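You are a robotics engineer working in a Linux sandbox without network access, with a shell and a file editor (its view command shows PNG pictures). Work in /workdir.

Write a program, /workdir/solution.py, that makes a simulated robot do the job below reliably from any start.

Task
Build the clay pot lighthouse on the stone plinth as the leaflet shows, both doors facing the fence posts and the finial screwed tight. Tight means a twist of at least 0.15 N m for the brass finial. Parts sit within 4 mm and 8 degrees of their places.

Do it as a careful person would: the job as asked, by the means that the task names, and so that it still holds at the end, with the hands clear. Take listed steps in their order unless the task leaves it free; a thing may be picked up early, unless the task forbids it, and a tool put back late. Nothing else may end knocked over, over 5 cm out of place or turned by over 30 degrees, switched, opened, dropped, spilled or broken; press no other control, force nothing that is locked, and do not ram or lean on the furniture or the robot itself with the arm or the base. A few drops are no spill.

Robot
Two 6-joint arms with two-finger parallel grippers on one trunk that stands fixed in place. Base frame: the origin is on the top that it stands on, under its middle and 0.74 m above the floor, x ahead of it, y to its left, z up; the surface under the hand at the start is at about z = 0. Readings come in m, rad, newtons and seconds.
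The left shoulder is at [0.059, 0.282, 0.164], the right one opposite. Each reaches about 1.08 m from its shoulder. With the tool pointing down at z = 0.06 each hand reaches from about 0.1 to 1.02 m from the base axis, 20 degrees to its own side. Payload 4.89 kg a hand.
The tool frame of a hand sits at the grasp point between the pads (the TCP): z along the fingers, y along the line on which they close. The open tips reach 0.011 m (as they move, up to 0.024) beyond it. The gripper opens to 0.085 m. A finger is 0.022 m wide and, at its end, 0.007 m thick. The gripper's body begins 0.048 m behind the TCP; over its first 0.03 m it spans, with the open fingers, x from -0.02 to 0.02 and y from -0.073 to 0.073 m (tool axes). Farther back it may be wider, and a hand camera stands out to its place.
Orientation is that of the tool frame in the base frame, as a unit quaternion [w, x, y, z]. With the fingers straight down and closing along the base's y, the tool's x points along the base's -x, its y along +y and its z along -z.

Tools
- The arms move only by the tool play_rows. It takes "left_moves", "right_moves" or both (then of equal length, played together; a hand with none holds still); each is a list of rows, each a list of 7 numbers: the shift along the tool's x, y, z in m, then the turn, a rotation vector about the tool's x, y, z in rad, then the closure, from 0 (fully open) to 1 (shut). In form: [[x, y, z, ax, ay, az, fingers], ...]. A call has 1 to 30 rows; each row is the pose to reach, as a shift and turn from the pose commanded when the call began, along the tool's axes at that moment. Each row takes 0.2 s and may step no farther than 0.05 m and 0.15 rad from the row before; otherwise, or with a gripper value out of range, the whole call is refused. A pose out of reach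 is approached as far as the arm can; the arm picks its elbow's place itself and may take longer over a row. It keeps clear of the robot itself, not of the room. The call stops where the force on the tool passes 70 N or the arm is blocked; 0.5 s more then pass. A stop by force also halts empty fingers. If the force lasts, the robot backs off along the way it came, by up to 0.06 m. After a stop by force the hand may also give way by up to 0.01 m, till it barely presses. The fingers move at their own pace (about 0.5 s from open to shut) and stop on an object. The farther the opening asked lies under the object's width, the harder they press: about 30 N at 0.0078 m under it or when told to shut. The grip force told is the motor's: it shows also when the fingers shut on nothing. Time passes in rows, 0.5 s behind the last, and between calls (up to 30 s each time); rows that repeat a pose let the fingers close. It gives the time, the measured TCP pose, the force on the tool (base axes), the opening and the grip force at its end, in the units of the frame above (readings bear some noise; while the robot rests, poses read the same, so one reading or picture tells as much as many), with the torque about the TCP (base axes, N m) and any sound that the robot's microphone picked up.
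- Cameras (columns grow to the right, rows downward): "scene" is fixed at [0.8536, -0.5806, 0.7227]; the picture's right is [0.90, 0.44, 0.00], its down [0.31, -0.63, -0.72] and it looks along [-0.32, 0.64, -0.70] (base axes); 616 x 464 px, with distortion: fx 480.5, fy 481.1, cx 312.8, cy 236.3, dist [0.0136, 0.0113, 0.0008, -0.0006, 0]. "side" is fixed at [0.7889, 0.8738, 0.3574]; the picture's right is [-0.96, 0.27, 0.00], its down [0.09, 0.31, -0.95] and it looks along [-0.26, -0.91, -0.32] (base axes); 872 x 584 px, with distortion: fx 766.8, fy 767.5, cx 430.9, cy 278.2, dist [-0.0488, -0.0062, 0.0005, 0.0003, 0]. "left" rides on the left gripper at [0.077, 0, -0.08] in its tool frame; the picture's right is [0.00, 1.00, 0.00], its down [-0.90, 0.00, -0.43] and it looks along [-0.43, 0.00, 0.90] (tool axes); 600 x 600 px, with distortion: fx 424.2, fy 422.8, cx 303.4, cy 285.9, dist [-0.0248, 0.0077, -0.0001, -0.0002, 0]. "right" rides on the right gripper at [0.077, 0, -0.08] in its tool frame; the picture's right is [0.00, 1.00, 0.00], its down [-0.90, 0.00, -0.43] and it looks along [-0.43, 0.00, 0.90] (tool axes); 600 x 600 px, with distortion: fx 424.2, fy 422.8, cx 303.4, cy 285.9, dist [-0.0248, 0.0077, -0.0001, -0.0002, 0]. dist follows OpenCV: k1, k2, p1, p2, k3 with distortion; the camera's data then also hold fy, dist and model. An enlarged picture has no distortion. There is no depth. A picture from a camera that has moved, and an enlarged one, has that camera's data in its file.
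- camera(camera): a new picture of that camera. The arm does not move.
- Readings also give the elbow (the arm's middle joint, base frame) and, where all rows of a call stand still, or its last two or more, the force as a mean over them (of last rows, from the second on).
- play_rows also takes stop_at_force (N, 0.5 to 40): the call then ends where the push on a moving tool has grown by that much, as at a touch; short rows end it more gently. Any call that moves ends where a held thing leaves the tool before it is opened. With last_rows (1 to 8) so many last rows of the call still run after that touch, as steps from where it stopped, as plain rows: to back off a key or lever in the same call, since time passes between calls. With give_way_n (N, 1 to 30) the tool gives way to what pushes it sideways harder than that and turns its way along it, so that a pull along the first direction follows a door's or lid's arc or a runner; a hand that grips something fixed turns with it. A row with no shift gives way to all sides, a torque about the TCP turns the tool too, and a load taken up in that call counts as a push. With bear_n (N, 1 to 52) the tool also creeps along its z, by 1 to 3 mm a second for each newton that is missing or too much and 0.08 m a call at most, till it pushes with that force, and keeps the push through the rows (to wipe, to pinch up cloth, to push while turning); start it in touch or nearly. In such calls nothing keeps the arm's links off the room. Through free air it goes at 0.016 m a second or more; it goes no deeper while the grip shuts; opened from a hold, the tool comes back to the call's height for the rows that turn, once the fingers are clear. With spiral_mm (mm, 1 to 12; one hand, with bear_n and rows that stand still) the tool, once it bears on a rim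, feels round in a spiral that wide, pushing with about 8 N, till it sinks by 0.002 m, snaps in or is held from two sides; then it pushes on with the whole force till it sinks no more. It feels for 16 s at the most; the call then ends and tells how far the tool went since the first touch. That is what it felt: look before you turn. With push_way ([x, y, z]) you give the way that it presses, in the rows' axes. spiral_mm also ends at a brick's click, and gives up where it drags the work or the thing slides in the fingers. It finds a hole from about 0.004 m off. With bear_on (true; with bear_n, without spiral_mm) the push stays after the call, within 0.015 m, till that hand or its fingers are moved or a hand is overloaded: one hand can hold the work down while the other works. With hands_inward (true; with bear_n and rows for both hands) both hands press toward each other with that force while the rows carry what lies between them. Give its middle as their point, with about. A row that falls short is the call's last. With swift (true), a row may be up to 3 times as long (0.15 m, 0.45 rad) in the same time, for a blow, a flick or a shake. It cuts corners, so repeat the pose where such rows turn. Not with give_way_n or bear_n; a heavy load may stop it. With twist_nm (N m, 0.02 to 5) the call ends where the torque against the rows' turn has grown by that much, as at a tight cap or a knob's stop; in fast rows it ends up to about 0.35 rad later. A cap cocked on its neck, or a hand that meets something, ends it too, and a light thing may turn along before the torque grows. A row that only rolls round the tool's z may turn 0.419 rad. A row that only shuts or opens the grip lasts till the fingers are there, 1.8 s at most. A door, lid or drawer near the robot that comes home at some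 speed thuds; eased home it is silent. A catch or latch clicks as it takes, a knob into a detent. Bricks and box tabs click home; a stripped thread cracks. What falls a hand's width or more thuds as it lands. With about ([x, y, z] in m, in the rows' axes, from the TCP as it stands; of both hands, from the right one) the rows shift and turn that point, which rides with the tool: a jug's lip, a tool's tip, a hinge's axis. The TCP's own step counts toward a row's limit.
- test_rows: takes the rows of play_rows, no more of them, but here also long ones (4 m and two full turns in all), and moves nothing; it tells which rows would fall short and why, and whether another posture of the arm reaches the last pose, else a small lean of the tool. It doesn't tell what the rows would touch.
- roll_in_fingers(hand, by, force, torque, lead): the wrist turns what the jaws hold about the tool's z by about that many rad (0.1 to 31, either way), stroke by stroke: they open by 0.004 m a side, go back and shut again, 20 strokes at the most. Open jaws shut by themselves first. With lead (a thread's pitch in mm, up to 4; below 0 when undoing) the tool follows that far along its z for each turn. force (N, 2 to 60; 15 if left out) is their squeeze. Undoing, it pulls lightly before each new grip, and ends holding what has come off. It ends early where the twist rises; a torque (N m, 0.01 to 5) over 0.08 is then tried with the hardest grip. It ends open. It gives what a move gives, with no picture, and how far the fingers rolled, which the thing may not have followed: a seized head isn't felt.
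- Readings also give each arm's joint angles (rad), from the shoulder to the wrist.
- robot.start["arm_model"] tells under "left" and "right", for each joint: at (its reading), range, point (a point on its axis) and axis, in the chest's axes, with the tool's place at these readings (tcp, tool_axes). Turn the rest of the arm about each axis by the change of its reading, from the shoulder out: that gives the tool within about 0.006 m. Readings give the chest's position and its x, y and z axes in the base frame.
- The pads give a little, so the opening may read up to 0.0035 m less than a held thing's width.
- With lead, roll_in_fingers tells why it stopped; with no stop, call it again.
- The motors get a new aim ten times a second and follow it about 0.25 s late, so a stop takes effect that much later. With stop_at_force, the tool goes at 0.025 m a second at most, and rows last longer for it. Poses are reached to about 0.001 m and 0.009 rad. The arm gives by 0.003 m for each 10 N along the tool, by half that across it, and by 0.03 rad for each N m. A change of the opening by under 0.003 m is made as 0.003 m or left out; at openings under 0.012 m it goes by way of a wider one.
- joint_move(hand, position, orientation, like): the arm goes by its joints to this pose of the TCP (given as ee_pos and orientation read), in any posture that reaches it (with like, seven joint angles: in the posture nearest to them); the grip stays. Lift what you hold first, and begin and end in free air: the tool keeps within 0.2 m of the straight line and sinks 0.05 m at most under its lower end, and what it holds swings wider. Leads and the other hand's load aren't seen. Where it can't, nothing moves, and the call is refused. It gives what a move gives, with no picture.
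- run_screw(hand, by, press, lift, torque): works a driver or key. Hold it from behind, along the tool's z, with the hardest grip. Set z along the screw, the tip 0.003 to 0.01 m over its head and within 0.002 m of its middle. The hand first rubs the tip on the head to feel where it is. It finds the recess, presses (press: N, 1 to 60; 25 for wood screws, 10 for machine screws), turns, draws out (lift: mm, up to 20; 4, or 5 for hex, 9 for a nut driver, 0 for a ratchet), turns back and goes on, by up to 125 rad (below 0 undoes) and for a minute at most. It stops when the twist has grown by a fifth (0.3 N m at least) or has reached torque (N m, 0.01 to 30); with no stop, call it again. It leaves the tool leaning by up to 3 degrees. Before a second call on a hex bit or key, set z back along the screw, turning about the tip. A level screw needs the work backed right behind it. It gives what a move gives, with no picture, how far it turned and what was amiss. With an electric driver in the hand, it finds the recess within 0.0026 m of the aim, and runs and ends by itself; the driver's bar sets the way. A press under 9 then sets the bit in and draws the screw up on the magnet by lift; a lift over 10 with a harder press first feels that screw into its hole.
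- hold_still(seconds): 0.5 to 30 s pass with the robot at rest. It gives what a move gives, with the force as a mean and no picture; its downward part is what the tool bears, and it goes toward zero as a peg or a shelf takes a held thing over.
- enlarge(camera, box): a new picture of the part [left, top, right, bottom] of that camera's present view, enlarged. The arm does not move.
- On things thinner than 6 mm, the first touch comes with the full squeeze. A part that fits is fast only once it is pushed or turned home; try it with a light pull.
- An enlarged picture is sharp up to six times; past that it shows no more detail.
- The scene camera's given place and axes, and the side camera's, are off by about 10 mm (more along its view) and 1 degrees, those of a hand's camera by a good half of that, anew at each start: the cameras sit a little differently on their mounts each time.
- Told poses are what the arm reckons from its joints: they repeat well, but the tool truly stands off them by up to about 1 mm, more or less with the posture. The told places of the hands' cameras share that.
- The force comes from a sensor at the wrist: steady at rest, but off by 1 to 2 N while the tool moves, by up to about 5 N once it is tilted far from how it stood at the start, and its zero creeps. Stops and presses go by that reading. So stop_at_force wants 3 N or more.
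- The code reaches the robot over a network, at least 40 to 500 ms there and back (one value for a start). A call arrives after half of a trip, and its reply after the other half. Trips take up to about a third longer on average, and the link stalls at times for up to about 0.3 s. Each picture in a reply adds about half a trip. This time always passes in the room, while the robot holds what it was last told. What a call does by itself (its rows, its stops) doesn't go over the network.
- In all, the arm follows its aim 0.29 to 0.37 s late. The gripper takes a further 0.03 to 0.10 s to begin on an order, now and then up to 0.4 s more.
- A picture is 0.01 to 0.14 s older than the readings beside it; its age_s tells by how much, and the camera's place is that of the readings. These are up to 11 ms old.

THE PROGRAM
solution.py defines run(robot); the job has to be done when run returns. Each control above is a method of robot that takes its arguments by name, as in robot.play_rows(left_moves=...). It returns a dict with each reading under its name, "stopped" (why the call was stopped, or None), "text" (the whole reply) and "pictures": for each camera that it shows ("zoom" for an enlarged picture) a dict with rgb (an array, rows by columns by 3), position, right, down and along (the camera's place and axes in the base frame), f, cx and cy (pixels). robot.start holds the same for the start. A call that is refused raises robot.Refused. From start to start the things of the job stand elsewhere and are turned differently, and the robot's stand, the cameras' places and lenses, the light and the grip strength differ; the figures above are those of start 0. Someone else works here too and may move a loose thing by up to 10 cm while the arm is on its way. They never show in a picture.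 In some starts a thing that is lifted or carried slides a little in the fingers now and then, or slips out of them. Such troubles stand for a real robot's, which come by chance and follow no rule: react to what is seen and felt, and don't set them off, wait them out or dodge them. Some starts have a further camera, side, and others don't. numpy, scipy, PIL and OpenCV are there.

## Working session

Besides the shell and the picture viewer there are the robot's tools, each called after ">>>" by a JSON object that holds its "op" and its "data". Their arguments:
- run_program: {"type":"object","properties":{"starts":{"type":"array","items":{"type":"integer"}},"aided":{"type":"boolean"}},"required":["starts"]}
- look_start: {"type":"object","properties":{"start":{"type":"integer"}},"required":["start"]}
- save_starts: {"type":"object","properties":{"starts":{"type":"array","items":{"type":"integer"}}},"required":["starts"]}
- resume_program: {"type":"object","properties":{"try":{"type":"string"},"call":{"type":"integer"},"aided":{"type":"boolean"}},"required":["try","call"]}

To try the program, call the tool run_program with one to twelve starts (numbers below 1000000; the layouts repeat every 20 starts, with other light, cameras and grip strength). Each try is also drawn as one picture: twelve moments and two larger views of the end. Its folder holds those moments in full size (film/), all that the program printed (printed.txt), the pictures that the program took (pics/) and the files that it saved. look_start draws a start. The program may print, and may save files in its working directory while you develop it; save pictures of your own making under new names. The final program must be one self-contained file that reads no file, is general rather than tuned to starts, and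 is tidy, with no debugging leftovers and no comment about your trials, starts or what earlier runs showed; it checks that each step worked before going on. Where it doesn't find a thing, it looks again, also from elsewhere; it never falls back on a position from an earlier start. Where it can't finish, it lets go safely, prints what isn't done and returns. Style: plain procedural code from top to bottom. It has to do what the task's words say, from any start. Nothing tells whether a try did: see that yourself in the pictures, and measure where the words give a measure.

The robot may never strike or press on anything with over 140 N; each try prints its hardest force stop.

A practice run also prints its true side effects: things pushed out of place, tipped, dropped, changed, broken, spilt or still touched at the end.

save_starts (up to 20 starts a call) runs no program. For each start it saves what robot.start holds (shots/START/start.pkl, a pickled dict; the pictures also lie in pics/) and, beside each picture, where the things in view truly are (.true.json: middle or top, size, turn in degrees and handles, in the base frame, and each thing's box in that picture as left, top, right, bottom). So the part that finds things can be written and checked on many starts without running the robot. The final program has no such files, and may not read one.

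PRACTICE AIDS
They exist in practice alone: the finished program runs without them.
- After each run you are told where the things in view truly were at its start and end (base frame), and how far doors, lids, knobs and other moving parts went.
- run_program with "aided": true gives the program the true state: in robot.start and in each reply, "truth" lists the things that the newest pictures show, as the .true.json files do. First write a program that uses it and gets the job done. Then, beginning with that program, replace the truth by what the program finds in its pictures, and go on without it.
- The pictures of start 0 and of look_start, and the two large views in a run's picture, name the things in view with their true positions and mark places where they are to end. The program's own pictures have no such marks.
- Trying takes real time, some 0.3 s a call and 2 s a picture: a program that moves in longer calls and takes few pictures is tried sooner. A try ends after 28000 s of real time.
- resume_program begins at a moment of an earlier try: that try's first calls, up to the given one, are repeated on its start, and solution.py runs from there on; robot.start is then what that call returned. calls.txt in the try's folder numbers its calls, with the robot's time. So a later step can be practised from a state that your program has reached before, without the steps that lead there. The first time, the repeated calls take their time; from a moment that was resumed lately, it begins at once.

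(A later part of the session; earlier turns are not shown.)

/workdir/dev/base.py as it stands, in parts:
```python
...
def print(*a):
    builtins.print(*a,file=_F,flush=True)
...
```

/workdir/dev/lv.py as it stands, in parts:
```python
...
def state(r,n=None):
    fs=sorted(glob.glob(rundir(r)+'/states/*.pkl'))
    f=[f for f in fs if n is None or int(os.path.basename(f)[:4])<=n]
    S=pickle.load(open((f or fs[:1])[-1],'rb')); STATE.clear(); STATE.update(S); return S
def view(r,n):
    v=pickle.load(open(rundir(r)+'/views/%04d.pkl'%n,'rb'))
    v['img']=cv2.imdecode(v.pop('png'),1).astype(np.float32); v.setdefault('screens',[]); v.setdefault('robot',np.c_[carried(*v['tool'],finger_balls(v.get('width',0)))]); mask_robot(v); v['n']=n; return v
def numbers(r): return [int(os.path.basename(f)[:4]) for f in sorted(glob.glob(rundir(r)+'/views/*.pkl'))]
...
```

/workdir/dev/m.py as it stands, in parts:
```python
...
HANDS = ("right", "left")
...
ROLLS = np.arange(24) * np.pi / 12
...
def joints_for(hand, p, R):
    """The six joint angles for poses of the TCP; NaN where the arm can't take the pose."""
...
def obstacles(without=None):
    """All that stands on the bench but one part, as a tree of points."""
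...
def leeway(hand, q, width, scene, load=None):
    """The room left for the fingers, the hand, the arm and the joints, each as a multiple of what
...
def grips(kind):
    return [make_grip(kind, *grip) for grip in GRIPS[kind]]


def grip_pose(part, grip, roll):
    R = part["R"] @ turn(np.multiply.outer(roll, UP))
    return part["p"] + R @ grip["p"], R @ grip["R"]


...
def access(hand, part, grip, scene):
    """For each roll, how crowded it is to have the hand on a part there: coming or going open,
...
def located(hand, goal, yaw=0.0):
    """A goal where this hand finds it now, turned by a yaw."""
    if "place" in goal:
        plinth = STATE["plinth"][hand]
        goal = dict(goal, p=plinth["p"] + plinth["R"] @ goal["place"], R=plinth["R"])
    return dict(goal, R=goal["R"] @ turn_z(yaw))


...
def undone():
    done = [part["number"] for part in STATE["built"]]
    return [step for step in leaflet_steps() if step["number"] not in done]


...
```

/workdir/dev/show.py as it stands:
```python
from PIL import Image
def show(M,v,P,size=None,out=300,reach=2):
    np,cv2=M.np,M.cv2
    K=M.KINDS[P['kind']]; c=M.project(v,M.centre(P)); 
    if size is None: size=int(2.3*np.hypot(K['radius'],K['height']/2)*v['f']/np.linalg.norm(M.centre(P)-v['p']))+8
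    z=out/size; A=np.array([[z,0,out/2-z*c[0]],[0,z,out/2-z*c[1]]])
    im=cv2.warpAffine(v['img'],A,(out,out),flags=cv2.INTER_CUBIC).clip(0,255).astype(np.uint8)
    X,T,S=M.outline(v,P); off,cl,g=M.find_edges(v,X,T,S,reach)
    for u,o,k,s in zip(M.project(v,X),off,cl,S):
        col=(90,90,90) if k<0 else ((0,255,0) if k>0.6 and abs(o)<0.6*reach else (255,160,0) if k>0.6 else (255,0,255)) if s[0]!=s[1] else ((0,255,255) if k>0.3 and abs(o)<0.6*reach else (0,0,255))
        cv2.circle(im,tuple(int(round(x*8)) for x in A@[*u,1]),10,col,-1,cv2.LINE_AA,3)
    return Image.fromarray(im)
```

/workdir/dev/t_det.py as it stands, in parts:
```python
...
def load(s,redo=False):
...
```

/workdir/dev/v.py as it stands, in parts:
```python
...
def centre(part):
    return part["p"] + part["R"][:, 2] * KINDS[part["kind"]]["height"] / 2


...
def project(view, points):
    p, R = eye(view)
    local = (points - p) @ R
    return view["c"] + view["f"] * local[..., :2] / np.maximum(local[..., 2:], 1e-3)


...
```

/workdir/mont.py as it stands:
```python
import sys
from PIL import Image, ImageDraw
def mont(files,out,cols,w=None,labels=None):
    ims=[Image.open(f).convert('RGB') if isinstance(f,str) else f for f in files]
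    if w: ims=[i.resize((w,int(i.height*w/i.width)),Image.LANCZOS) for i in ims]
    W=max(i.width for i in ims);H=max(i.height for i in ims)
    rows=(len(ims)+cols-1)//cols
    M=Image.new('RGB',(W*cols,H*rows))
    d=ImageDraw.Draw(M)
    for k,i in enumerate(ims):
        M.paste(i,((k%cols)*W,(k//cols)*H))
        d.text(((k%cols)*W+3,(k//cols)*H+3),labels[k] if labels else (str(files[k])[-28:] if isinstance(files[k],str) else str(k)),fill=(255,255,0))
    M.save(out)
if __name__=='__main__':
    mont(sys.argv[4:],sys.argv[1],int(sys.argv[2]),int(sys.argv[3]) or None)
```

View /workdir/runs/017_start7/film.png

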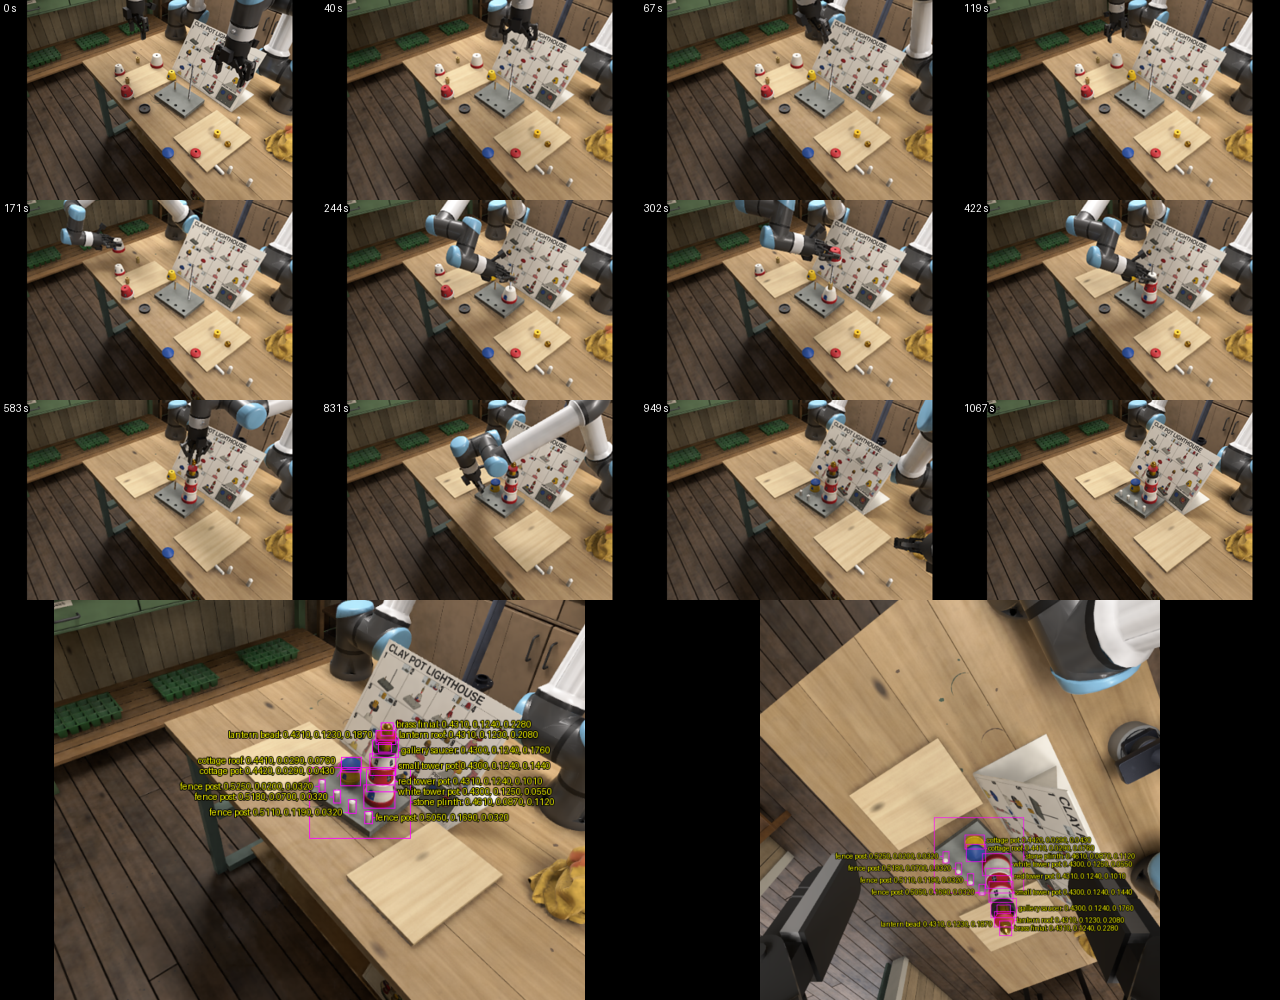

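```bash
cd /workdir && cat runs/017_start7/trace.txt | cut -c1-170 | grep -v -E "found|watch" | sed -n '/^ 354/,$p' | head -120; grep -h -E "TROUBLE|WATCH|door|ends" runs/017_start{10,3,4}/trace.txt
```

```text
 354  780.2 held tight [ 0.2 -0.1  0.1] [-0.1  0.2  0.1] 0.85 y -0.10
 354  780.2 held loose [ 0.2 -0.1  0.1] [-0.2  0.3  0.2] 0.85 y -0.10
 355  780.2 track [-0.6 -0.   0. ] 0.06 0.98
 358  787.0 thread [0. 0. 0.] [ 0.   0.1 -5.8] [-0.9  0.2 -0.6]
 358  787.0 seat [0.  0.1 5.2] [-0.9  0.2 -0.6]
 359  789.6 seated [0.  0.1 1. ] [-0.2 -0.2  1. ]
 364  794.6 track [-0.2 -0.1  0. ] 0.02 0.99
 364  794.6 placed cottage roof [-0.1  0.3  0.6] lean 0.4 score 1.00
 365  794.6 plan post cost 2.0 left tilt 20 roll 0 yaw 345 [349.1 358.1   0. ] [525.8  22.3  10. ]
 368  806.0 confirm post [ 0.8 -0.2  0. ] lean 0.0 score 0.91
 370  808.3 confirm post [0.2 0.3 0.1] lean 0.0 score 0.95
 372  811.6 confirm post [0.  0.1 0. ] lean 0.0 score 0.87
 374  814.8 gripped 13.7 14.0
 379  823.5 held tight [ 0.2 -0.1 -0.1] [-0.1  0.3 -0. ] 0.86 y -0.08
 379  823.5 held loose [ 0.4 -0.1 -0.4] [-0.1  0.3 -0.1] 0.85 y -0.09
 380  823.5 track [ 1.3 -0.2  0. ] -0.02 1.00
 383  831.0 thread [0. 0. 0.] [ 0.5  0.  -5.5] [-0.1  0.1  0. ]
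 383  831.0 seat [0.5 0.  6.5] [-0.1  0.1  0. ]
 384  834.4 seated [ 0.2 -0.1  0.2] [0.6 0.  1.2]
 389  839.4 track [-0.   0.1  0. ] -0.02 0.89
 389  839.4 placed post [ 0.3 -0.2  0.2] lean 0.2 score 0.70
 395  869.3 ends [0.69, 0.59]
 395  869.3 confirm post [ 0.  -0.4 -0.3] lean 99.2 score 0.81
 395  869.3 plan post cost 8.3 left tilt 40 roll 270 yaw -240 [566.3 498.6   0. ] [520.   71.7  10. ]
 397  893.3 confirm post [ 0.2 -0.1 -0. ] lean 0.0 score 0.91
 399  895.6 confirm post [ 0.1 -0.3 -0. ] lean 0.1 score 0.88
 401  898.8 confirm post [ 0.  -0.1  0. ] lean 0.1 score 0.88
 403  901.9 gripped 13.9 14.0
 408  913.6 held tight [-0.3  0.1 -0.1] [-0.2 -0.5 -0.2] 0.76 y 0.11
 408  913.6 held loose [ 0.2 -0.2 -1.1] [ 0.1 -1.   0. ] 0.67 y -0.22
 409  913.6 track [0.2 0.7 0. ] 0.00 0.95
 412  920.8 thread [0. 0. 0.] [ 0.1  0.2 -5.5] [-0.4 -0.1 -0.1]
 412  920.8 seat [0.1 0.2 6.5] [-0.4 -0.1 -0.1]
 413  924.1 seated [0.3 0.1 0.2] [-0.1 -0.6  0.7]
 418  929.1 track [-0.5  0.   0. ] 0.01 0.85
 418  929.1 placed post [-0.1 -0.2  0. ] lean 0.2 score 0.63
 419  929.1 plan post cost 10.8 left tilt 40 roll 45 yaw 0 [548.4 574.    0. ] [512.7 121.9  10. ]
 422  951.3 confirm post [ 1.   0.4 -0. ] lean 0.0 score 0.85
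 424  953.6 confirm post [ 0.2  0.  -0. ] lean 0.0 score 0.84
 426  956.7 confirm post [0.1 0.1 0.1] lean 0.1 score 0.88
 428  959.8 gripped 13.7 14.0
 433  969.8 held tight [-0.4 -0.3 -0.2] [ 0.3 -0.4  0.2] 0.74 y -0.34
 433  969.8 held loose [-1.  -0.4  0.6] [ 0.7 -0.8  0.6] 0.74 y -0.42
 434  969.8 track [ 0.4 -0.   0. ] 0.00 0.91
 437  977.1 thread [0. 0. 0.] [ 0.2  0.2 -5.8] [0.  0.7 0.4]
 437  977.1 seat [0.2 0.2 6.2] [0.  0.7 0.4]
 438  980.2 seated [0.2 0.2 0.2] [-0.2 -0.4  0.9]
 443  985.2 track [ 0.3 -0.2  0. ] 0.02 0.83
 443  985.2 placed post [ 0.2 -0.5 -0. ] lean 0.3 score 0.63
 444  985.2 plan post cost 75.8 left tilt 60 roll 0 yaw 90 [588.  449.8  11.2] [506.1 171.4  10. ]
 447 1003.9 confirm post [ 0.1 -0.9 -1.3] lean 90.7 score 0.88
 449 1006.2 confirm post [0.  0.  0.4] lean 89.7 score 0.88
 451 1009.4 confirm post [-0.   0.3  0.4] lean 89.8 score 0.88
 453 1012.5 gripped 13.7 14.0
 459 1026.8 held tight [-0.  -0.1 -0.2] [-0.   0.2 -0.1] 0.45 y -0.03
 459 1026.8 held loose [ 2.   0.1 -2.4] [-0.3  2.3 -0.5] 0.54 y 0.11
 460 1026.8 track [-0.3  0.1  0. ] 0.00 0.87
 463 1033.8 thread [0. 0. 0.] [-0.1  0.1 -1.3] [-0.4 -0.1  1.2]
 464 1035.4 thread [0. 0. 0.] [-0.1  0.2 -1.3] [-0.5 -0.3  1. ]
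 467 1040.4 thread [1.5 0.2 0. ] [ 1.4  0.6 -1.2] [-0.4 -0.7  0.4]
 468 1041.9 thread [1.5 0.2 0. ] [ 1.4  0.6 -1.2] [-0.5 -0.3  0.7]
 471 1047.0 thread [0.2 1.5 0. ] [-0.5  1.8 -3.1] [-0.8  0.5  0. ]
 472 1048.6 thread [0.2 1.5 0. ] [-0.5  1.9 -4.8] [ 0.1 -0.1  0.1]
 472 1048.6 seat [-0.5  1.9  7.2] [ 0.1 -0.1  0.1]
 473 1049.8 seat [-0.5  1.7  4.6] [-0.4  0.1  0.4]
 474 1052.8 seated [-0.2  1.8 -0.8] [-0.2 -0.2  1.3]
 478 1057.8 WATCH [ 0.4 -0.6  0. ] -0.13 0.61
 479 1057.8 track [-0.2  0.7  0. ] -0.01 0.77
 479 1057.8 placed post [ 0.3  0.2 -0.1] lean 0.3 score 0.61
  59  135.1 door 0.0 True
  79  176.3 door error 0.0
 294  667.9 door 1.0 True
 311  696.8 door error -1.0
  63  141.9 door 359.0 True
  83  179.5 door error 0.0
 307  661.8 door 1.0 True
 324  692.3 door error 0.0
 418  849.1 WATCH [-0.2 -0.3  0. ] 0.08 0.66
 443  888.3 WATCH [-0.5 -0.1  0. ] 0.04 0.58
  51  108.0 door 357.0 True
  71  143.3 door error -4.0
 185  320.3 WATCH [-0.1  0.3  0. ] -0.08 0.80
 300  600.7 door 3.0000000000000004 True
 317  624.8 door error 0.0
 427  797.9 ends [0.66, 0.68]
```

>>> {"op": "run_program", "data": {"starts": [26,28,39,22,25,29,31,32]}}

```text
start 26: the program ran to its end; ended at 1045 s after 498 calls; force stops 0; side effects: none; picture: runs/018_start26/film.png
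truly, at the start (base frame, m): stone plinth middle [0.449, -0.017, 0.112], turned 83.0 degrees; white tower pot middle [0.365, -0.364, 0.038], turned -91.0 degrees; cane spacer middle [0.294, -0.307, 0.018], turned 63.0 degrees; red tower pot middle [0.553, -0.185, 0.037], turned -106.0 degrees; cane spacer middle [0.594, -0.378, 0.018], turned 161.0 degrees; small tower pot middle [0.614, -0.024, 0.026], turned -77.0 degrees; gallery saucer middle [0.503, 0.151, 0.016], turned 178.0 degrees; lantern bead middle [0.48, 0.255, 0.022], turned 90.0 degrees; lantern roof middle [0.502, 0.406, 0.008], turned 72.0 degrees; cottage pot middle [0.678, -0.288, 0.021], turned -15.0 degrees; cottage roof middle [0.639, 0.103, 0.012], turned -74.0 degrees; fence post middle [0.57, 0.373, 0.007], turned 178.0 degrees; fence post middle [0.376, 0.333, 0.031], turned -133.0 degrees; fence post middle [0.367, 0.292, 0.031], turned -9.0 degrees; fence post middle [0.666, 0.169, 0.022], turned 46.0 degrees; brass finial middle [0.48, 0.315, 0.021], turned 90.0 degrees
truly, at the end (base frame, m): stone plinth middle [0.448, -0.016, 0.112], turned 83.0 degrees; white tower pot middle [0.427, 0.027, 0.055], turned 82.0 degrees; cane spacer middle [0.428, 0.026, 0.147], turned 56.0 degrees; red tower pot middle [0.428, 0.027, 0.101], turned -113.0 degrees; cane spacer middle [0.429, 0.026, 0.106], turned -175.0 degrees; small tower pot middle [0.428, 0.026, 0.144], turned -54.0 degrees; gallery saucer middle [0.429, 0.026, 0.176], turned -174.0 degrees; lantern bead middle [0.428, 0.027, 0.187], turned 82.0 degrees; lantern roof middle [0.428, 0.026, 0.208], turned 64.0 degrees; cottage pot middle [0.414, -0.068, 0.043], turned 82.0 degrees; cottage roof middle [0.413, -0.067, 0.076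], turned -81.0 degrees; fence post middle [0.51, 0.052, 0.032], turned -93.0 degrees; fence post middle [0.505, 0.003, 0.032], turned -139.0 degrees; fence post middle [0.498, -0.047, 0.032], turned -16.0 degrees; fence post middle [0.493, -0.097, 0.032], turned 70.0 degrees; brass finial middle [0.428, 0.027, 0.228], turned 176.0 degrees
Trouble: the finial isn't where it was
The finial took a twist of 0.25 N m.
The lighthouse is built.

start 28: the program ran to its end; ended at 1167 s after 529 calls; force stops 0; side effects: none; picture: runs/018_start28/film.png
truly, at the start (base frame, m): stone plinth middle [0.473, 0.061, 0.112], turned 75.0 degrees; white tower pot middle [0.338, -0.305, 0.038], turned 35.0 degrees; cane spacer middle [0.665, -0.011, 0.018], turned -103.0 degrees; red tower pot middle [0.655, 0.125, 0.028], turned -177.0 degrees; cane spacer middle [0.676, -0.053, 0.018], turned 137.0 degrees; small tower pot middle [0.534, -0.13, 0.035], turned -69.0 degrees; gallery saucer middle [0.406, 0.279, 0.016], turned 39.0 degrees; lantern bead middle [0.48, 0.305, 0.022], turned 90.0 degrees; lantern roof middle [0.466, 0.428, 0.008], turned -96.0 degrees; cottage pot middle [0.654, -0.215, 0.025], turned -42.0 degrees; cottage roof middle [0.558, 0.293, 0.021], turned -153.0 degrees; fence post middle [0.302, 0.413, 0.022], turned -125.0 degrees; fence post middle [0.591, 0.373, 0.031], turned 157.0 degrees; fence post middle [0.39, 0.425, 0.007], turned 174.0 degrees; fence post middle [0.294, 0.348, 0.022], turned -170.0 degrees; brass finial middle [0.48, 0.365, 0.021], turned 90.0 degrees
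truly, at the end (base frame, m): stone plinth middle [0.472, 0.062, 0.112], turned 75.0 degrees; white tower pot middle [0.458, 0.108, 0.055], turned 75.0 degrees; cane spacer middle [0.459, 0.107, 0.147], turned -103.0 degrees; red tower pot middle [0.459, 0.107, 0.101], turned -162.0 degrees; cane spacer middle [0.459, 0.106, 0.106], turned 167.0 degrees; small tower pot middle [0.459, 0.107, 0.144], turned -70.0 degrees; gallery saucer middle [0.459, 0.106, 0.176], turned 39.0 degrees; lantern bead middle [0.458, 0.106, 0.187], turned 90.0 degrees; lantern roof middle [0.459, 0.106, 0.208], turned -97.0 degrees; cottage pot middle [0.432, 0.016, 0.043], turned 73.0 degrees; cottage roof middle [0.432, 0.016, 0.076], turned -153.0 degrees; fence post middle [0.531, 0.072, 0.032], turned -35.0 degrees; fence post middle [0.506, -0.024, 0.032], turned 157.0 degrees; fence post middle [0.544, 0.121, 0.032], turned 64.0 degrees; fence post middle [0.518, 0.023, 0.032], turned -155.0 degrees; brass finial middle [0.459, 0.107, 0.228], turned -173.0 degrees
The finial took a twist of 0.25 N m.
Trouble: the post isn't where it was
Trouble: the post isn't where it was
Trouble: the post isn't where it was
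Trouble: the post isn't where it was
The lighthouse is built.

start 39: the program ran to its end; ended at 987 s after 466 calls; force stops 0; side effects: none; picture: runs/018_start39/film.png
truly, at the start (base frame, m): stone plinth middle [0.457, 0.058, 0.112], turned 82.0 degrees; white tower pot middle [0.445, -0.121, 0.042], turned -38.0 degrees; cane spacer middle [0.535, -0.31, 0.018], turned 17.0 degrees; red tower pot middle [0.613, 0.016, 0.028], turned -49.0 degrees; cane spacer middle [0.67, -0.259, 0.018], turned 80.0 degrees; small tower pot middle [0.678, -0.176, 0.026], turned 99.0 degrees; gallery saucer middle [0.399, 0.334, 0.016], turned 11.0 degrees; lantern bead middle [0.499, 0.291, 0.022], turned 90.0 degrees; lantern roof middle [0.598, 0.309, 0.017], turned 38.0 degrees; cottage pot middle [0.385, -0.234, 0.03], turned -61.0 degrees; cottage roof middle [0.633, 0.174, 0.018], turned 22.0 degrees; fence post middle [0.268, 0.35, 0.022], turned 25.0 degrees; fence post middle [0.677, 0.237, 0.007], turned -90.0 degrees; fence post middle [0.567, 0.44, 0.022], turned -129.0 degrees; fence post middle [0.682, 0.32, 0.022], turned 133.0 degrees; brass finial middle [0.499, 0.351, 0.021], turned 90.0 degrees
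truly, at the end (base frame, m): stone plinth middle [0.457, 0.059, 0.112], turned 82.0 degrees; white tower pot middle [0.437, 0.103, 0.055], turned 82.0 degrees; cane spacer middle [0.438, 0.101, 0.106], turned 24.0 degrees; red tower pot middle [0.438, 0.102, 0.101], turned -27.0 degrees; cane spacer middle [0.438, 0.101, 0.147], turned 103.0 degrees; small tower pot middle [0.437, 0.102, 0.144], turned 120.0 degrees; gallery saucer middle [0.438, 0.102, 0.176], turned 19.0 degrees; lantern bead middle [0.438, 0.102, 0.187], turned 97.0 degrees; lantern roof middle [0.437, 0.102, 0.208], turned 45.0 degrees; cottage pot middle [0.422, 0.008, 0.043], turned 81.0 degrees; cottage roof middle [0.422, 0.008, 0.076], turned -14.0 degrees; fence post middle [0.513, 0.076, 0.032], turned 18.0 degrees; fence post middle [0.677, 0.237, 0.007], turned -90.0 degrees; fence post middle [0.508, 0.027, 0.032], turned -122.0 degrees; fence post middle [0.501, -0.023, 0.032], turned 171.0 degrees; brass finial middle [0.437, 0.102, 0.228], turned -167.0 degrees
The finial took a twist of 0.25 N m.
Trouble: the cottage pot isn't where it was
Trouble: there is no room to take the post
Trouble: there is no room to take the post
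Trouble: there is no room to take the post
Trouble: there is no room to take the post
Trouble: there is no room to take the post
Stopped: the post couldn't be brought to its place
Not done: post

start 22: the program ran to its end; ended at 824 s after 448 calls; force stops 0; side effects: none; picture: runs/018_start22/film.png
truly, at the start (base frame, m): stone plinth middle [0.446, 0.014, 0.112], turned 86.0 degrees; white tower pot middle [0.296, -0.309, 0.033], turned -159.0 degrees; cane spacer middle [0.56, -0.17, 0.027], turned 164.0 degrees; red tower pot middle [0.607, -0.333, 0.037], turned -85.0 degrees; cane spacer middle [0.608, -0.168, 0.027], turned -177.0 degrees; small tower pot middle [0.606, -0.02, 0.026], turned 47.0 degrees; gallery saucer middle [0.466, 0.421, 0.007], turned -39.0 degrees; lantern bead middle [0.48, 0.255, 0.022], turned 90.0 degrees; lantern roof middle [0.616, 0.4, 0.008], turned -92.0 degrees; cottage pot middle [0.449, -0.155, 0.03], turned -117.0 degrees; cottage roof middle [0.609, 0.081, 0.012], turned 40.0 degrees; fence post middle [0.67, 0.068, 0.022], turned -136.0 degrees; fence post middle [0.665, 0.274, 0.022], turned 112.0 degrees; fence post middle [0.678, 0.103, 0.022], turned 161.0 degrees; fence post middle [0.616, 0.215, 0.031], turned -112.0 degrees; brass finial middle [0.48, 0.315, 0.021], turned 90.0 degrees
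truly, at the end (base frame, m): stone plinth middle [0.446, 0.014, 0.112], turned 86.0 degrees; white tower pot middle [0.425, 0.056, 0.055], turned 86.0 degrees; cane spacer middle [0.425, 0.056, 0.147], turned 174.0 degrees; red tower pot middle [0.425, 0.055, 0.101], turned -74.0 degrees; cane spacer middle [0.424, 0.056, 0.106], turned -166.0 degrees; small tower pot middle [0.424, 0.056, 0.144], turned 73.0 degrees; gallery saucer middle [0.425, 0.057, 0.176], turned -44.0 degrees; lantern bead middle [0.424, 0.056, 0.187], turned 100.0 degrees; lantern roof middle [0.423, 0.056, 0.208], turned -97.0 degrees; cottage pot middle [0.414, -0.038, 0.043], turned 84.0 degrees; cottage roof middle [0.414, -0.038, 0.076], turned 51.0 degrees; fence post middle [0.494, -0.065, 0.032], turned -80.0 degrees; fence post middle [0.506, 0.085, 0.032], turned 93.0 degrees; fence post middle [0.498, -0.015, 0.032], turned 157.0 degrees; fence post middle [0.502, 0.035, 0.032], turned -131.0 degrees; brass finial middle [0.424, 0.056, 0.228], turned -179.0 degrees
The finial took a twist of 0.25 N m.
The lighthouse is built.

start 25: the program ran to its end; ended at 1140 s after 495 calls; force stops 0; side effects: none; picture: runs/018_start25/film.png
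truly, at the start (base frame, m): stone plinth middle [0.463, 0.018, 0.112], turned 94.0 degrees; white tower pot middle [0.44, -0.436, 0.033], turned 54.0 degrees; cane spacer middle [0.605, -0.073, 0.018], turned -169.0 degrees; red tower pot middle [0.422, -0.189, 0.037], turned 124.0 degrees; cane spacer middle [0.403, -0.303, 0.027], turned 7.0 degrees; small tower pot middle [0.654, -0.289, 0.031], turned 10.0 degrees; gallery saucer middle [0.434, 0.415, 0.007], turned 161.0 degrees; lantern bead middle [0.492, 0.269, 0.022], turned 84.0 degrees; lantern roof middle [0.631, 0.216, 0.017], turned -30.0 degrees; cottage pot middle [0.642, -0.369, 0.026], turned 90.0 degrees; cottage roof middle [0.631, 0.046, 0.012], turned 36.0 degrees; fence post middle [0.465, 0.194, 0.031], turned 180.0 degrees; fence post middle [0.651, 0.412, 0.022], turned -131.0 degrees; fence post middle [0.315, 0.286, 0.022], turned 13.0 degrees; fence post middle [0.543, 0.293, 0.031], turned -105.0 degrees; brass finial middle [0.498, 0.329, 0.021], turned 84.0 degrees
truly, at the end (base frame, m): stone plinth middle [0.462, 0.019, 0.112], turned 95.0 degrees; white tower pot middle [0.433, 0.057, 0.055], turned 95.0 degrees; cane spacer middle [0.434, 0.058, 0.147], turned -165.0 degrees; red tower pot middle [0.434, 0.057, 0.101], turned 159.0 degrees; cane spacer middle [0.434, 0.057, 0.106], turned 26.0 degrees; small tower pot middle [0.434, 0.058, 0.144], turned 16.0 degrees; gallery saucer middle [0.434, 0.056, 0.176], turned 167.0 degrees; lantern bead middle [0.434, 0.057, 0.187], turned 164.0 degrees; lantern roof middle [0.433, 0.057, 0.208], turned -26.0 degrees; cottage pot middle [0.439, -0.037, 0.043], turned 94.0 degrees; cottage roof middle [0.439, -0.038, 0.076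], turned 42.0 degrees; fence post middle [0.522, -0.052, 0.032], turned 169.0 degrees; fence post middle [0.514, 0.049, 0.032], turned -141.0 degrees; fence post middle [0.51, 0.099, 0.032], turned 18.0 degrees; fence post middle [0.517, -0.001, 0.032], turned -100.0 degrees; brass finial middle [0.434, 0.057, 0.228], turned 173.0 degrees
The finial took a twist of 0.25 N m.
The lighthouse is built.

start 29: the program ran to its end; ended at 1052 s after 450 calls; force stops 0; side effects: none; picture: runs/018_start29/film.png
truly, at the start (base frame, m): stone plinth middle [0.46, 0.013, 0.112], turned 77.0 degrees; white tower pot middle [0.42, -0.295, 0.042], turned 90.0 degrees; cane spacer middle [0.526, -0.187, 0.027], turned 102.0 degrees; red tower pot middle [0.44, -0.198, 0.037], turned -110.0 degrees; cane spacer middle [0.307, -0.312, 0.018], turned 167.0 degrees; small tower pot middle [0.655, -0.313, 0.031], turned 14.0 degrees; gallery saucer middle [0.64, -0.014, 0.007], turned 41.0 degrees; lantern bead middle [0.48, 0.255, 0.022], turned 90.0 degrees; lantern roof middle [0.357, 0.25, 0.014], turned -105.0 degrees; cottage pot middle [0.644, -0.11, 0.021], turned 109.0 degrees; cottage roof middle [0.647, 0.08, 0.012], turned -74.0 degrees; fence post middle [0.43, 0.196, 0.031], turned 146.0 degrees; fence post middle [0.384, 0.19, 0.031], turned -30.0 degrees; fence post middle [0.48, 0.411, 0.022], turned 166.0 degrees; fence post middle [0.528, 0.416, 0.022], turned 24.0 degrees; brass finial middle [0.48, 0.315, 0.021], turned 90.0 degrees
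truly, at the end (base frame, m): stone plinth middle [0.459, 0.015, 0.112], turned 77.0 degrees; white tower pot middle [0.444, 0.059, 0.055], turned 75.0 degrees; cane spacer middle [0.443, 0.058, 0.147], turned 94.0 degrees; red tower pot middle [0.444, 0.059, 0.101], turned -70.0 degrees; cane spacer middle [0.445, 0.059, 0.106], turned -165.0 degrees; small tower pot middle [0.444, 0.06, 0.144], turned 35.0 degrees; gallery saucer middle [0.444, 0.059, 0.176], turned 32.0 degrees; lantern bead middle [0.444, 0.059, 0.187], turned 93.0 degrees; lantern roof middle [0.444, 0.059, 0.208], turned -103.0 degrees; cottage pot middle [0.42, -0.033, 0.043], turned 77.0 degrees; cottage roof middle [0.42, -0.033, 0.076], turned -72.0 degrees; fence post middle [0.495, -0.071, 0.032], turned 134.0 degrees; fence post middle [0.507, -0.022, 0.032], turned -29.0 degrees; fence post middle [0.529, 0.076, 0.032], turned 168.0 degrees; fence post middle [0.518, 0.027, 0.032], turned 26.0 degrees; brass finial middle [0.444, 0.059, 0.228], turned 177.0 degrees
The finial took a twist of 0.21 N m.
The lighthouse is built.

start 31: the program ran to its end; ended at 919 s after 460 calls; force stops 0; side effects: none; picture: runs/018_start31/film.png
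truly, at the start (base frame, m): stone plinth middle [0.46, 0.0, 0.112], turned 90.0 degrees; white tower pot middle [0.611, -0.159, 0.042], turned -161.0 degrees; cane spacer middle [0.566, -0.399, 0.018], turned -45.0 degrees; red tower pot middle [0.391, -0.429, 0.028], turned 162.0 degrees; cane spacer middle [0.59, -0.24, 0.027], turned 162.0 degrees; small tower pot middle [0.306, -0.312, 0.026], turned 117.0 degrees; gallery saucer middle [0.416, 0.155, 0.016], turned 155.0 degrees; lantern bead middle [0.48, 0.255, 0.022], turned 90.0 degrees; lantern roof middle [0.567, 0.186, 0.017], turned 115.0 degrees; cottage pot middle [0.644, -0.401, 0.021], turned -51.0 degrees; cottage roof middle [0.548, 0.283, 0.021], turned -58.0 degrees; fence post middle [0.417, 0.445, 0.022], turned 68.0 degrees; fence post middle [0.529, 0.369, 0.022], turned -28.0 degrees; fence post middle [0.62, 0.278, 0.031], turned 67.0 degrees; fence post middle [0.593, 0.422, 0.022], turned 169.0 degrees; brass finial middle [0.48, 0.315, 0.021], turned 90.0 degrees
truly, at the end (base frame, m): stone plinth middle [0.459, 0.001, 0.112], turned 90.0 degrees; white tower pot middle [0.434, 0.04, 0.055], turned 90.0 degrees; cane spacer middle [0.435, 0.041, 0.147], turned -45.0 degrees; red tower pot middle [0.434, 0.04, 0.101], turned 146.0 degrees; cane spacer middle [0.434, 0.041, 0.106], turned 163.0 degrees; small tower pot middle [0.433, 0.04, 0.144], turned 116.0 degrees; gallery saucer middle [0.434, 0.04, 0.176], turned 155.0 degrees; lantern bead middle [0.435, 0.041, 0.187], turned 89.0 degrees; lantern roof middle [0.434, 0.041, 0.208], turned 114.0 degrees; cottage pot middle [0.432, -0.054, 0.043], turned 89.0 degrees; cottage roof middle [0.432, -0.054, 0.076], turned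 -57.0 degrees; fence post middle [0.513, 0.076, 0.032], turned 143.0 degrees; fence post middle [0.514, -0.024, 0.032], turned -27.0 degrees; fence post middle [0.513, -0.075, 0.032], turned 67.0 degrees; fence post middle [0.514, 0.026, 0.032], turned 154.0 degrees; brass finial middle [0.434, 0.04, 0.228], turned -176.0 degrees
The finial took a twist of 0.25 N m.
The lighthouse is built.

start 32: the program ran to its end; ended at 876 s after 439 calls; force stops 0; side effects: none; picture: runs/018_start32/film.png
truly, at the start (base frame, m): stone plinth middle [0.46, 0.019, 0.112], turned 101.0 degrees; white tower pot middle [0.41, -0.292, 0.042], turned 91.0 degrees; cane spacer middle [0.317, -0.318, 0.018], turned 65.0 degrees; red tower pot middle [0.611, -0.259, 0.037], turned -91.0 degrees; cane spacer middle [0.508, -0.155, 0.027], turned -55.0 degrees; small tower pot middle [0.614, -0.364, 0.031], turned 67.0 degrees; gallery saucer middle [0.467, 0.424, 0.007], turned -99.0 degrees; lantern bead middle [0.48, 0.255, 0.022], turned 90.0 degrees; lantern roof middle [0.641, 0.194, 0.015], turned -179.0 degrees; cottage pot middle [0.501, -0.322, 0.03], turned 81.0 degrees; cottage roof middle [0.649, -0.075, 0.012], turned 162.0 degrees; fence post middle [0.646, 0.101, 0.022], turned 67.0 degrees; fence post middle [0.242, 0.269, 0.022], turned 36.0 degrees; fence post middle [0.678, 0.35, 0.022], turned -156.0 degrees; fence post middle [0.403, 0.409, 0.022], turned -96.0 degrees; brass finial middle [0.48, 0.315, 0.021], turned 90.0 degrees
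truly, at the end (base frame, m): stone plinth middle [0.459, 0.019, 0.112], turned 101.0 degrees; white tower pot middle [0.427, 0.053, 0.055], turned 101.0 degrees; cane spacer middle [0.427, 0.053, 0.147], turned 59.0 degrees; red tower pot middle [0.426, 0.053, 0.101], turned -96.0 degrees; cane spacer middle [0.427, 0.053, 0.106], turned -73.0 degrees; small tower pot middle [0.427, 0.053, 0.144], turned 84.0 degrees; gallery saucer middle [0.428, 0.053, 0.176], turned -103.0 degrees; lantern bead middle [0.427, 0.054, 0.187], turned 100.0 degrees; lantern roof middle [0.427, 0.054, 0.208], turned 176.0 degrees; cottage pot middle [0.443, -0.041, 0.043], turned 101.0 degrees; cottage roof middle [0.442, -0.04, 0.076], turned 158.0 degrees; fence post middle [0.527, -0.044, 0.032], turned 63.0 degrees; fence post middle [0.498, 0.103, 0.032], turned 77.0 degrees; fence post middle [0.517, 0.005, 0.032], turned -175.0 degrees; fence post middle [0.507, 0.055, 0.032], turned -99.0 degrees; brass finial middle [0.427, 0.053, 0.228], turned -177.0 degrees
The finial took a twist of 0.25 N m.
The lighthouse is built.
```

```bash
cd /workdir; for s in 26 28 39; do echo == $s; grep -E "TROUBLE|WATCH|ends|plan post|found post|held.*" runs/018_start$s/trace.txt | grep -v "held" | cut -c1-150; done; grep -E "screw" runs/018_start29/trace.txt; cat dev/lv.py
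```

```text
== 26
  43   97.9 found post [366.4 291.1  31.1] lean 0.0 score 0.92 True False
  43   97.9 found post [375.3 332.   31.1] lean 0.0 score 0.88 True False
  43   97.9 found post [665.7 167.6  22.2] lean 0.0 score 0.95 True False
  43   97.9 found post [568.5 371.6   8.8] lean 94.9 score 0.85 False False
 207  416.5 WATCH [0.  0.3 0. ] -0.23 0.74
 289  553.9 TROUBLE the finial isn't where it was
 391  843.3 WATCH [-5.6  6.   0. ] -5.58 0.38
 393  843.3 plan post cost 2.1 right tilt 20 roll 270 yaw 30 [665.7 167.6   0.2] [492.9 -96.9  10. ]
 417  886.0 plan post cost 2.7 right tilt 0 roll 90 yaw 0 [366.4 291.1   9.1] [498.7 -47.5  10. ]
 428  907.9 WATCH [ 341.3 -167.7    0. ] 6.69 0.25
 441  929.0 plan post cost 2.9 left tilt -20 roll 225 yaw 0 [375.3 332.    9.1] [504.3   2.5  10. ]
 472  989.2 ends [0.72, 0.62]
 472  989.2 plan post cost 3.9 left tilt 60 roll 0 yaw 60 [568.6 350.2   6.5] [511.1  52.8  10. ]
== 28
  43   99.7 found post [293.9 348.   22. ] lean 0.0 score 0.89 True False
  43   99.7 found post [302.2 413.4  22. ] lean 0.0 score 0.89 True False
  43   99.7 found post [591.2 373.1  31.1] lean 0.0 score 0.90 True False
  43   99.7 found post [388.7 415.4  22. ] lean 0.0 score 0.61 True False
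 349  777.5 plan post cost 1.9 left tilt 20 roll 345 yaw -345 [591.2 373.1   9.1] [504.6 -24.3  10. ]
 374  820.9 plan post cost 2.5 left tilt 20 roll 15 yaw 15 [388.7 415.4  -0. ] [517.4  24.2  10. ]
 377  832.8 TROUBLE the post isn't where it was
 409  892.0 found post [389.8 436.4  22. ] lean 0.0 score 0.47 True False
 410  892.0 plan post cost 3.0 left tilt 40 roll 0 yaw 30 [293.9 348.    0. ] [517.4  24.2  10. ]
 435  951.0 plan post cost 2.9 left tilt -20 roll 150 yaw 75 [389.8 436.4  -0. ] [530.4  73.   10. ]
 438  963.2 TROUBLE the post isn't where it was
 447  984.3 found post [391.3 439.6  22. ] lean 0.0 score 0.51 True False
 448  984.3 plan post cost 2.9 left tilt 40 roll 15 yaw 15 [391.3 439.6  -0. ] [530.4  73.   10. ]
 450  996.8 TROUBLE the post isn't where it was
 458 1013.2 found post [388.2 412.5  13.7] lean 4.0 score 0.53 False False
 459 1013.2 plan post cost 4.3 left tilt 20 roll 315 yaw -255 [302.2 413.4   0. ] [530.4  73.   10. ]
 490 1077.5 TROUBLE the post isn't where it was
 497 1091.9 found post [389.8 425.    8.1] lean 93.8 score 0.85 False False
 503 1110.1 ends [0.95, 0.73]
 503 1110.1 plan post cost 6.3 left tilt 70 roll 0 yaw 90 [387.6 403.    6.7] [543.2 120.6  10. ]
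 526 1158.1 WATCH [ 1.  -0.3  0. ] -0.03 0.58
== 39
  43   96.8 found post [267.4 351.   22.1] lean 0.0 score 0.90 True False
  43   96.8 found post [565.9 440.6  22.1] lean 0.0 score 0.92 True False
  43   96.8 found post [681.2 320.5  22.1] lean 0.0 score 0.96 True False
  43   96.8 found post [673.8 237.3   8.2] lean 81.3 score 0.84 False False
 306  665.1 TROUBLE the cottage pot isn't where it was
 372  782.9 plan post cost 2.1 left tilt 20 roll 255 yaw 45 [681.2 320.5   0.1] [500.2 -22.2  10. ]
 397  827.7 plan post cost 2.5 left tilt -20 roll 105 yaw 15 [565.9 440.6   0.1] [506.9  27.2  10. ]
 422  872.1 plan post cost 2.8 left tilt 40 roll 15 yaw 0 [267.4 351.    0.1] [513.8  76.4  10. ]
 456  934.2 ends [0.77, 1.0]
 456  934.2 TROUBLE there is no room to take the post
 458  934.2 TROUBLE there is no room to take the post
 460  934.2 TROUBLE there is no room to take the post
 462  934.2 TROUBLE there is no room to take the post
 464  934.2 TROUBLE there is no room to take the post
 283  586.7 screw None 17.802 4.1 0.25
 284  649.0 screw None 12.531 0.2 0.25
 285  732.2 screw None 9.948 -0.8 0.25
 288  756.5 screw None 6.004 0.2 0.25
 289  770.2 screw the twist at the wrist rose to the torque asked for 0.349 0.2 0.21
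import sys,pickle,glob,os; sys.path.insert(0,'/workdir'); sys.path.insert(0,'/workdir/dev')
import solution as M
from solution import *
from show import show
from mont import mont
from PIL import Image
def rundir(r): return r if '/' in r else '/workdir/runs/'+r
def state(r,n=None):
    fs=sorted(glob.glob(rundir(r)+'/states/*.pkl'))
    f=[f for f in fs if n is None or int(os.path.basename(f)[:4])<=n]
    S=pickle.load(open((f or fs[:1])[-1],'rb')); STATE.clear(); STATE.update(S); return S
def view(r,n):
    v=pickle.load(open(rundir(r)+'/views/%04d.pkl'%n,'rb'))
    v['img']=cv2.imdecode(v.pop('png'),1).astype(np.float32); v.setdefault('screens',[]); v.setdefault('robot',np.c_[carried(*v['tool'],finger_balls(v.get('width',0)))]); mask_robot(v); v['n']=n; return v
def numbers(r): return [int(os.path.basename(f)[:4]) for f in sorted(glob.glob(rundir(r)+'/views/*.pkl'))]
def img(v): return Image.fromarray(v['img'].astype(np.uint8))
M.log=lambda *a:print(*a)
```

```bash
cd /workdir && cat > /tmp/a.py <<'E'
from dev.lv import *
S=state('018_start39',460)
for p in S['loose']: print(p['kind'],p['p']*1000,p['R'].round(2),p.get('examined'))
part=S['loose'][0]
step=undone()[0]
goal=located('right',step)
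scene=obstacles(part)
for hand in HANDS:
  for g in grips('post'):
    if g['tilt']<60: continue
    p,R=grip_pose(part,g,ROLLS[:1])
    q=joints_for(hand,p,R)
    print(hand,g['tilt'],q.round(2),leeway(hand,q,0.028,scene).round(2), access(hand,part,g,scene).min(), access(hand,goal,g,scene).min())
E
python3 -c "import sys; sys.path.insert(0,'/workdir'); exec(open('/tmp/a.py').read())"; cat dev/show.py
```

```text
post [654.3 237.1   6.9] [[ 0. -0.  1.]
 [-0. -1. -0.]
 [ 1.  0. -0.]] True
right 60 [[ 0.6  nan  nan  nan  1.3 -2.6]] [[-1000. -1000. -1000. -1000. -1000.]] inf 2.0948164948221284
right 70 [[ 0.6  nan  nan  nan  1.4 -2.6]] [[-1000. -1000. -1000. -1000. -1000.]] inf 3.404829628966124
left 60 [[ 0.1  0.9  1.1  1.4  1.5 -3.1]] [[-1000. -1000. -1000. -1000. -1000.]] inf 2.7964818088854706
left 70 [[ 0.1  0.8  1.3  1.7  1.6 -3.1]] [[-1000. -1000. -1000. -1000. -1000.]] inf 10.464497596369553
from PIL import Image
def show(M,v,P,size=None,out=300,reach=2):
    np,cv2=M.np,M.cv2
    K=M.KINDS[P['kind']]; c=M.project(v,M.centre(P)); 
    if size is None: size=int(2.3*np.hypot(K['radius'],K['height']/2)*v['f']/np.linalg.norm(M.centre(P)-v['p']))+8
    z=out/size; A=np.array([[z,0,out/2-z*c[0]],[0,z,out/2-z*c[1]]])
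    im=cv2.warpAffine(v['img'],A,(out,out),flags=cv2.INTER_CUBIC).clip(0,255).astype(np.uint8)
    X,T,S=M.outline(v,P); off,cl,g=M.find_edges(v,X,T,S,reach)
    for u,o,k,s in zip(M.project(v,X),off,cl,S):
        col=(90,90,90) if k<0 else ((0,255,0) if k>0.6 and abs(o)<0.6*reach else (255,160,0) if k>0.6 else (255,0,255)) if s[0]!=s[1] else ((0,255,255) if k>0.3 and abs(o)<0.6*reach else (0,0,255))
        cv2.circle(im,tuple(int(round(x*8)) for x in A@[*u,1]),10,col,-1,cv2.LINE_AA,3)
    return Image.fromarray(im)
```

```bash
cd /workdir && cat > /tmp/b.py <<'E'
from dev.lv import *
ims=[];labs=[]
for r,n in (('017_start4',427),('017_start7',395),('018_start26',472),('018_start39',456),('018_start28',503)):
    S=state(r,n+200)
    ns=[k for k in numbers(r) if k<=n][-2:]
    S0=state(r,n-1)
    part=[p for p in S0['loose'] if p['kind']=='post' and not p['flat']][0]
    for k in ns:
        v=view(r,k)
        uv=project(v,centre(part)).astype(int)
        ims.append(img(v).crop((uv[0]-70,uv[1]-70,uv[0]+70,uv[1]+70)).resize((300,300),Image.BICUBIC)); labs.append(r+' %d'%k)
mont(ims,'/tmp/o.png',4,300,labs)
E
python3 -c "import sys; sys.path.insert(0,'/workdir'); exec(open('/tmp/b.py').read())"
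```

```text
(no output)
```

View /tmp/o.png

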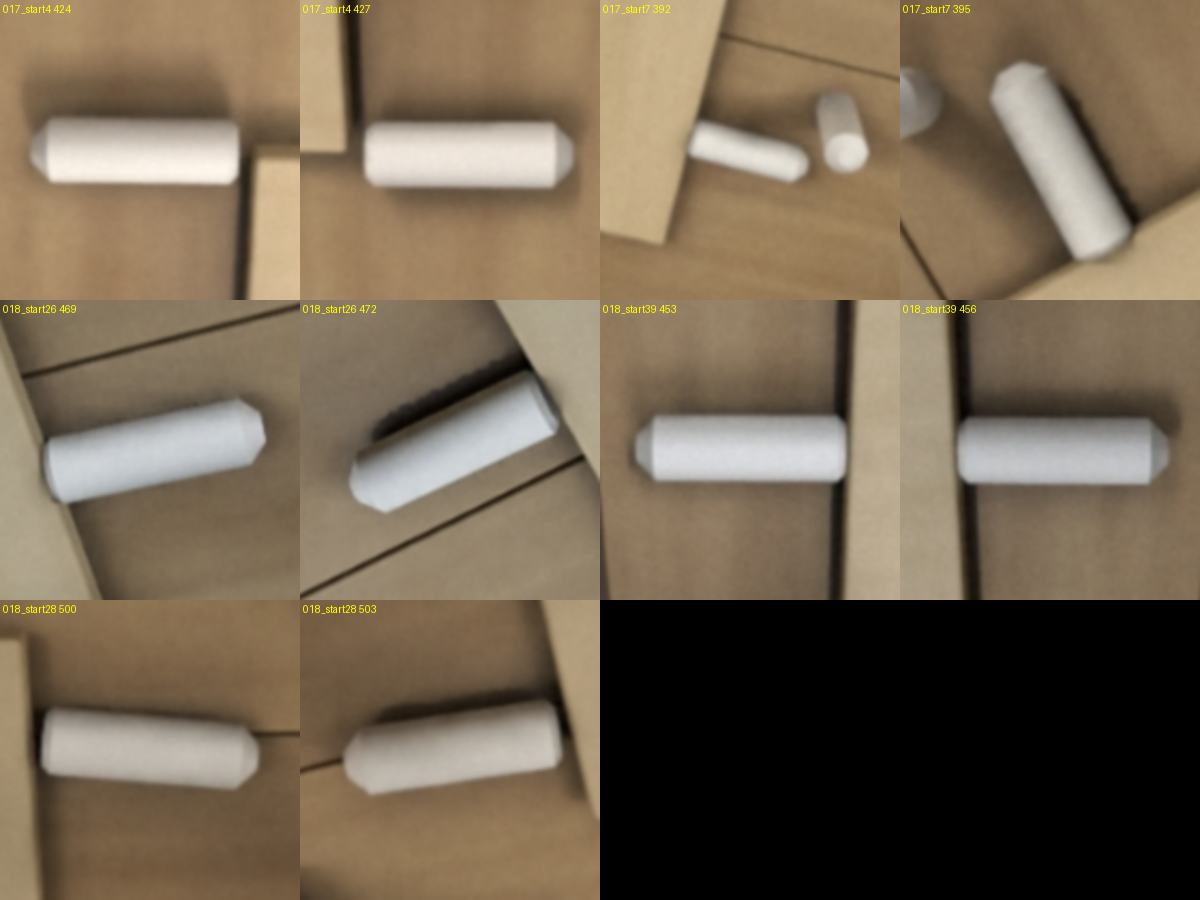

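```bash
cd /workdir && cat > /tmp/b.py <<'E'
from dev.lv import *
import pickle
st=pickle.load(open('shots/0/start.pkl','rb'))
print([ (j['range']) for j in st['arm_model']['left']['joints']] if 'joints' in st['arm_model']['left'] else st['arm_model']['left'])
ims=[];labs=[]
for r in ('017_start4','017_start7','018_start26','018_start28'):
    S=state(r)
    part=S['built'][-1]
    for k in numbers(r)[-1:]:
        v=view(r,k)
        uv=project(v,centre(part)).astype(int)
        ims.append(img(v).crop((uv[0]-150,uv[1]-150,uv[0]+150,uv[1]+150)).resize((300,300),Image.BICUBIC)); labs.append(r+' %d'%k)
mont(ims,'/tmp/o.png',4,300,labs)
E
python3 -c "import sys; sys.path.insert(0,'/workdir'); exec(open('/tmp/b.py').read())"; grep -E "plan post|ends|placed post" runs/017_start4/trace.txt
```

```text
{'at': [0.00803, -0.01868, 0.0, 1.62909, 1.61059, 1.57045, 0.0075], 'range': [[-2.96706, 2.96706], [-1.65806, 1.95477], [0.0, 0.0], [0.03491, 2.86234], [-1.15192, 4.76475], [-2.96706, 2.96706], [-3.05433, 3.05433]], 'point': [[0.06, 0.42, 0.0], [0.0589, 0.282, 0.0], [0.0589, 0.282, 0.0], [0.052, 0.4131, 0.425], [0.4437, 0.4099, 0.4095], [0.4427, 0.2829, 0.4095], [0.5427, 0.2821, 0.3095]], 'axis': [[0.0, 0.0, -1.0], [0.008, 1.0, 0.0], [0.0, 0.0, 0.0], [0.008, 1.0, 0.0], [-0.008, -1.0, 0.0], [1.0, -0.008, 0.0003], [-0.0003, 0.0003, 1.0]], 'slides': [False, False, False, False, False, False, False], 'tcp': [0.5427, 0.2821, 0.1675], 'tool_axes': [[-1.0, 0.0004, -0.0003], [0.0004, 1.0, -0.0003], [0.0003, -0.0003, -1.0]]}
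 345  667.0 plan post cost 1.9 left tilt 20 roll 0 yaw 0 [667.4 259.1   0.1] [525.  -89.6  10. ]
 369  704.0 placed post [0.1 0.2 0.2] lean 0.2 score 0.72
 370  704.0 plan post cost 2.4 left tilt 20 roll 30 yaw 0 [510.  390.4   0.2] [524.4 -39.5  10. ]
 394  740.4 placed post [ 0.5 -0.2  0.1] lean 0.1 score 0.84
 395  740.4 plan post cost 2.4 left tilt -20 roll 225 yaw 0 [369.5 204.6   9.1] [523.4  10.6  10. ]
 419  778.4 placed post [ 0.4 -0.1 -0.1] lean 0.2 score 0.64
 427  797.9 ends [0.66, 0.68]
 427  797.9 plan post cost 7.1 left tilt 70 roll 0 yaw 45 [638.5 149.6   7.7] [521.9  60.   10. ]
 454  839.3 placed post [ 0.2  0.8 -0.3] lean 0.2 score 0.64
```

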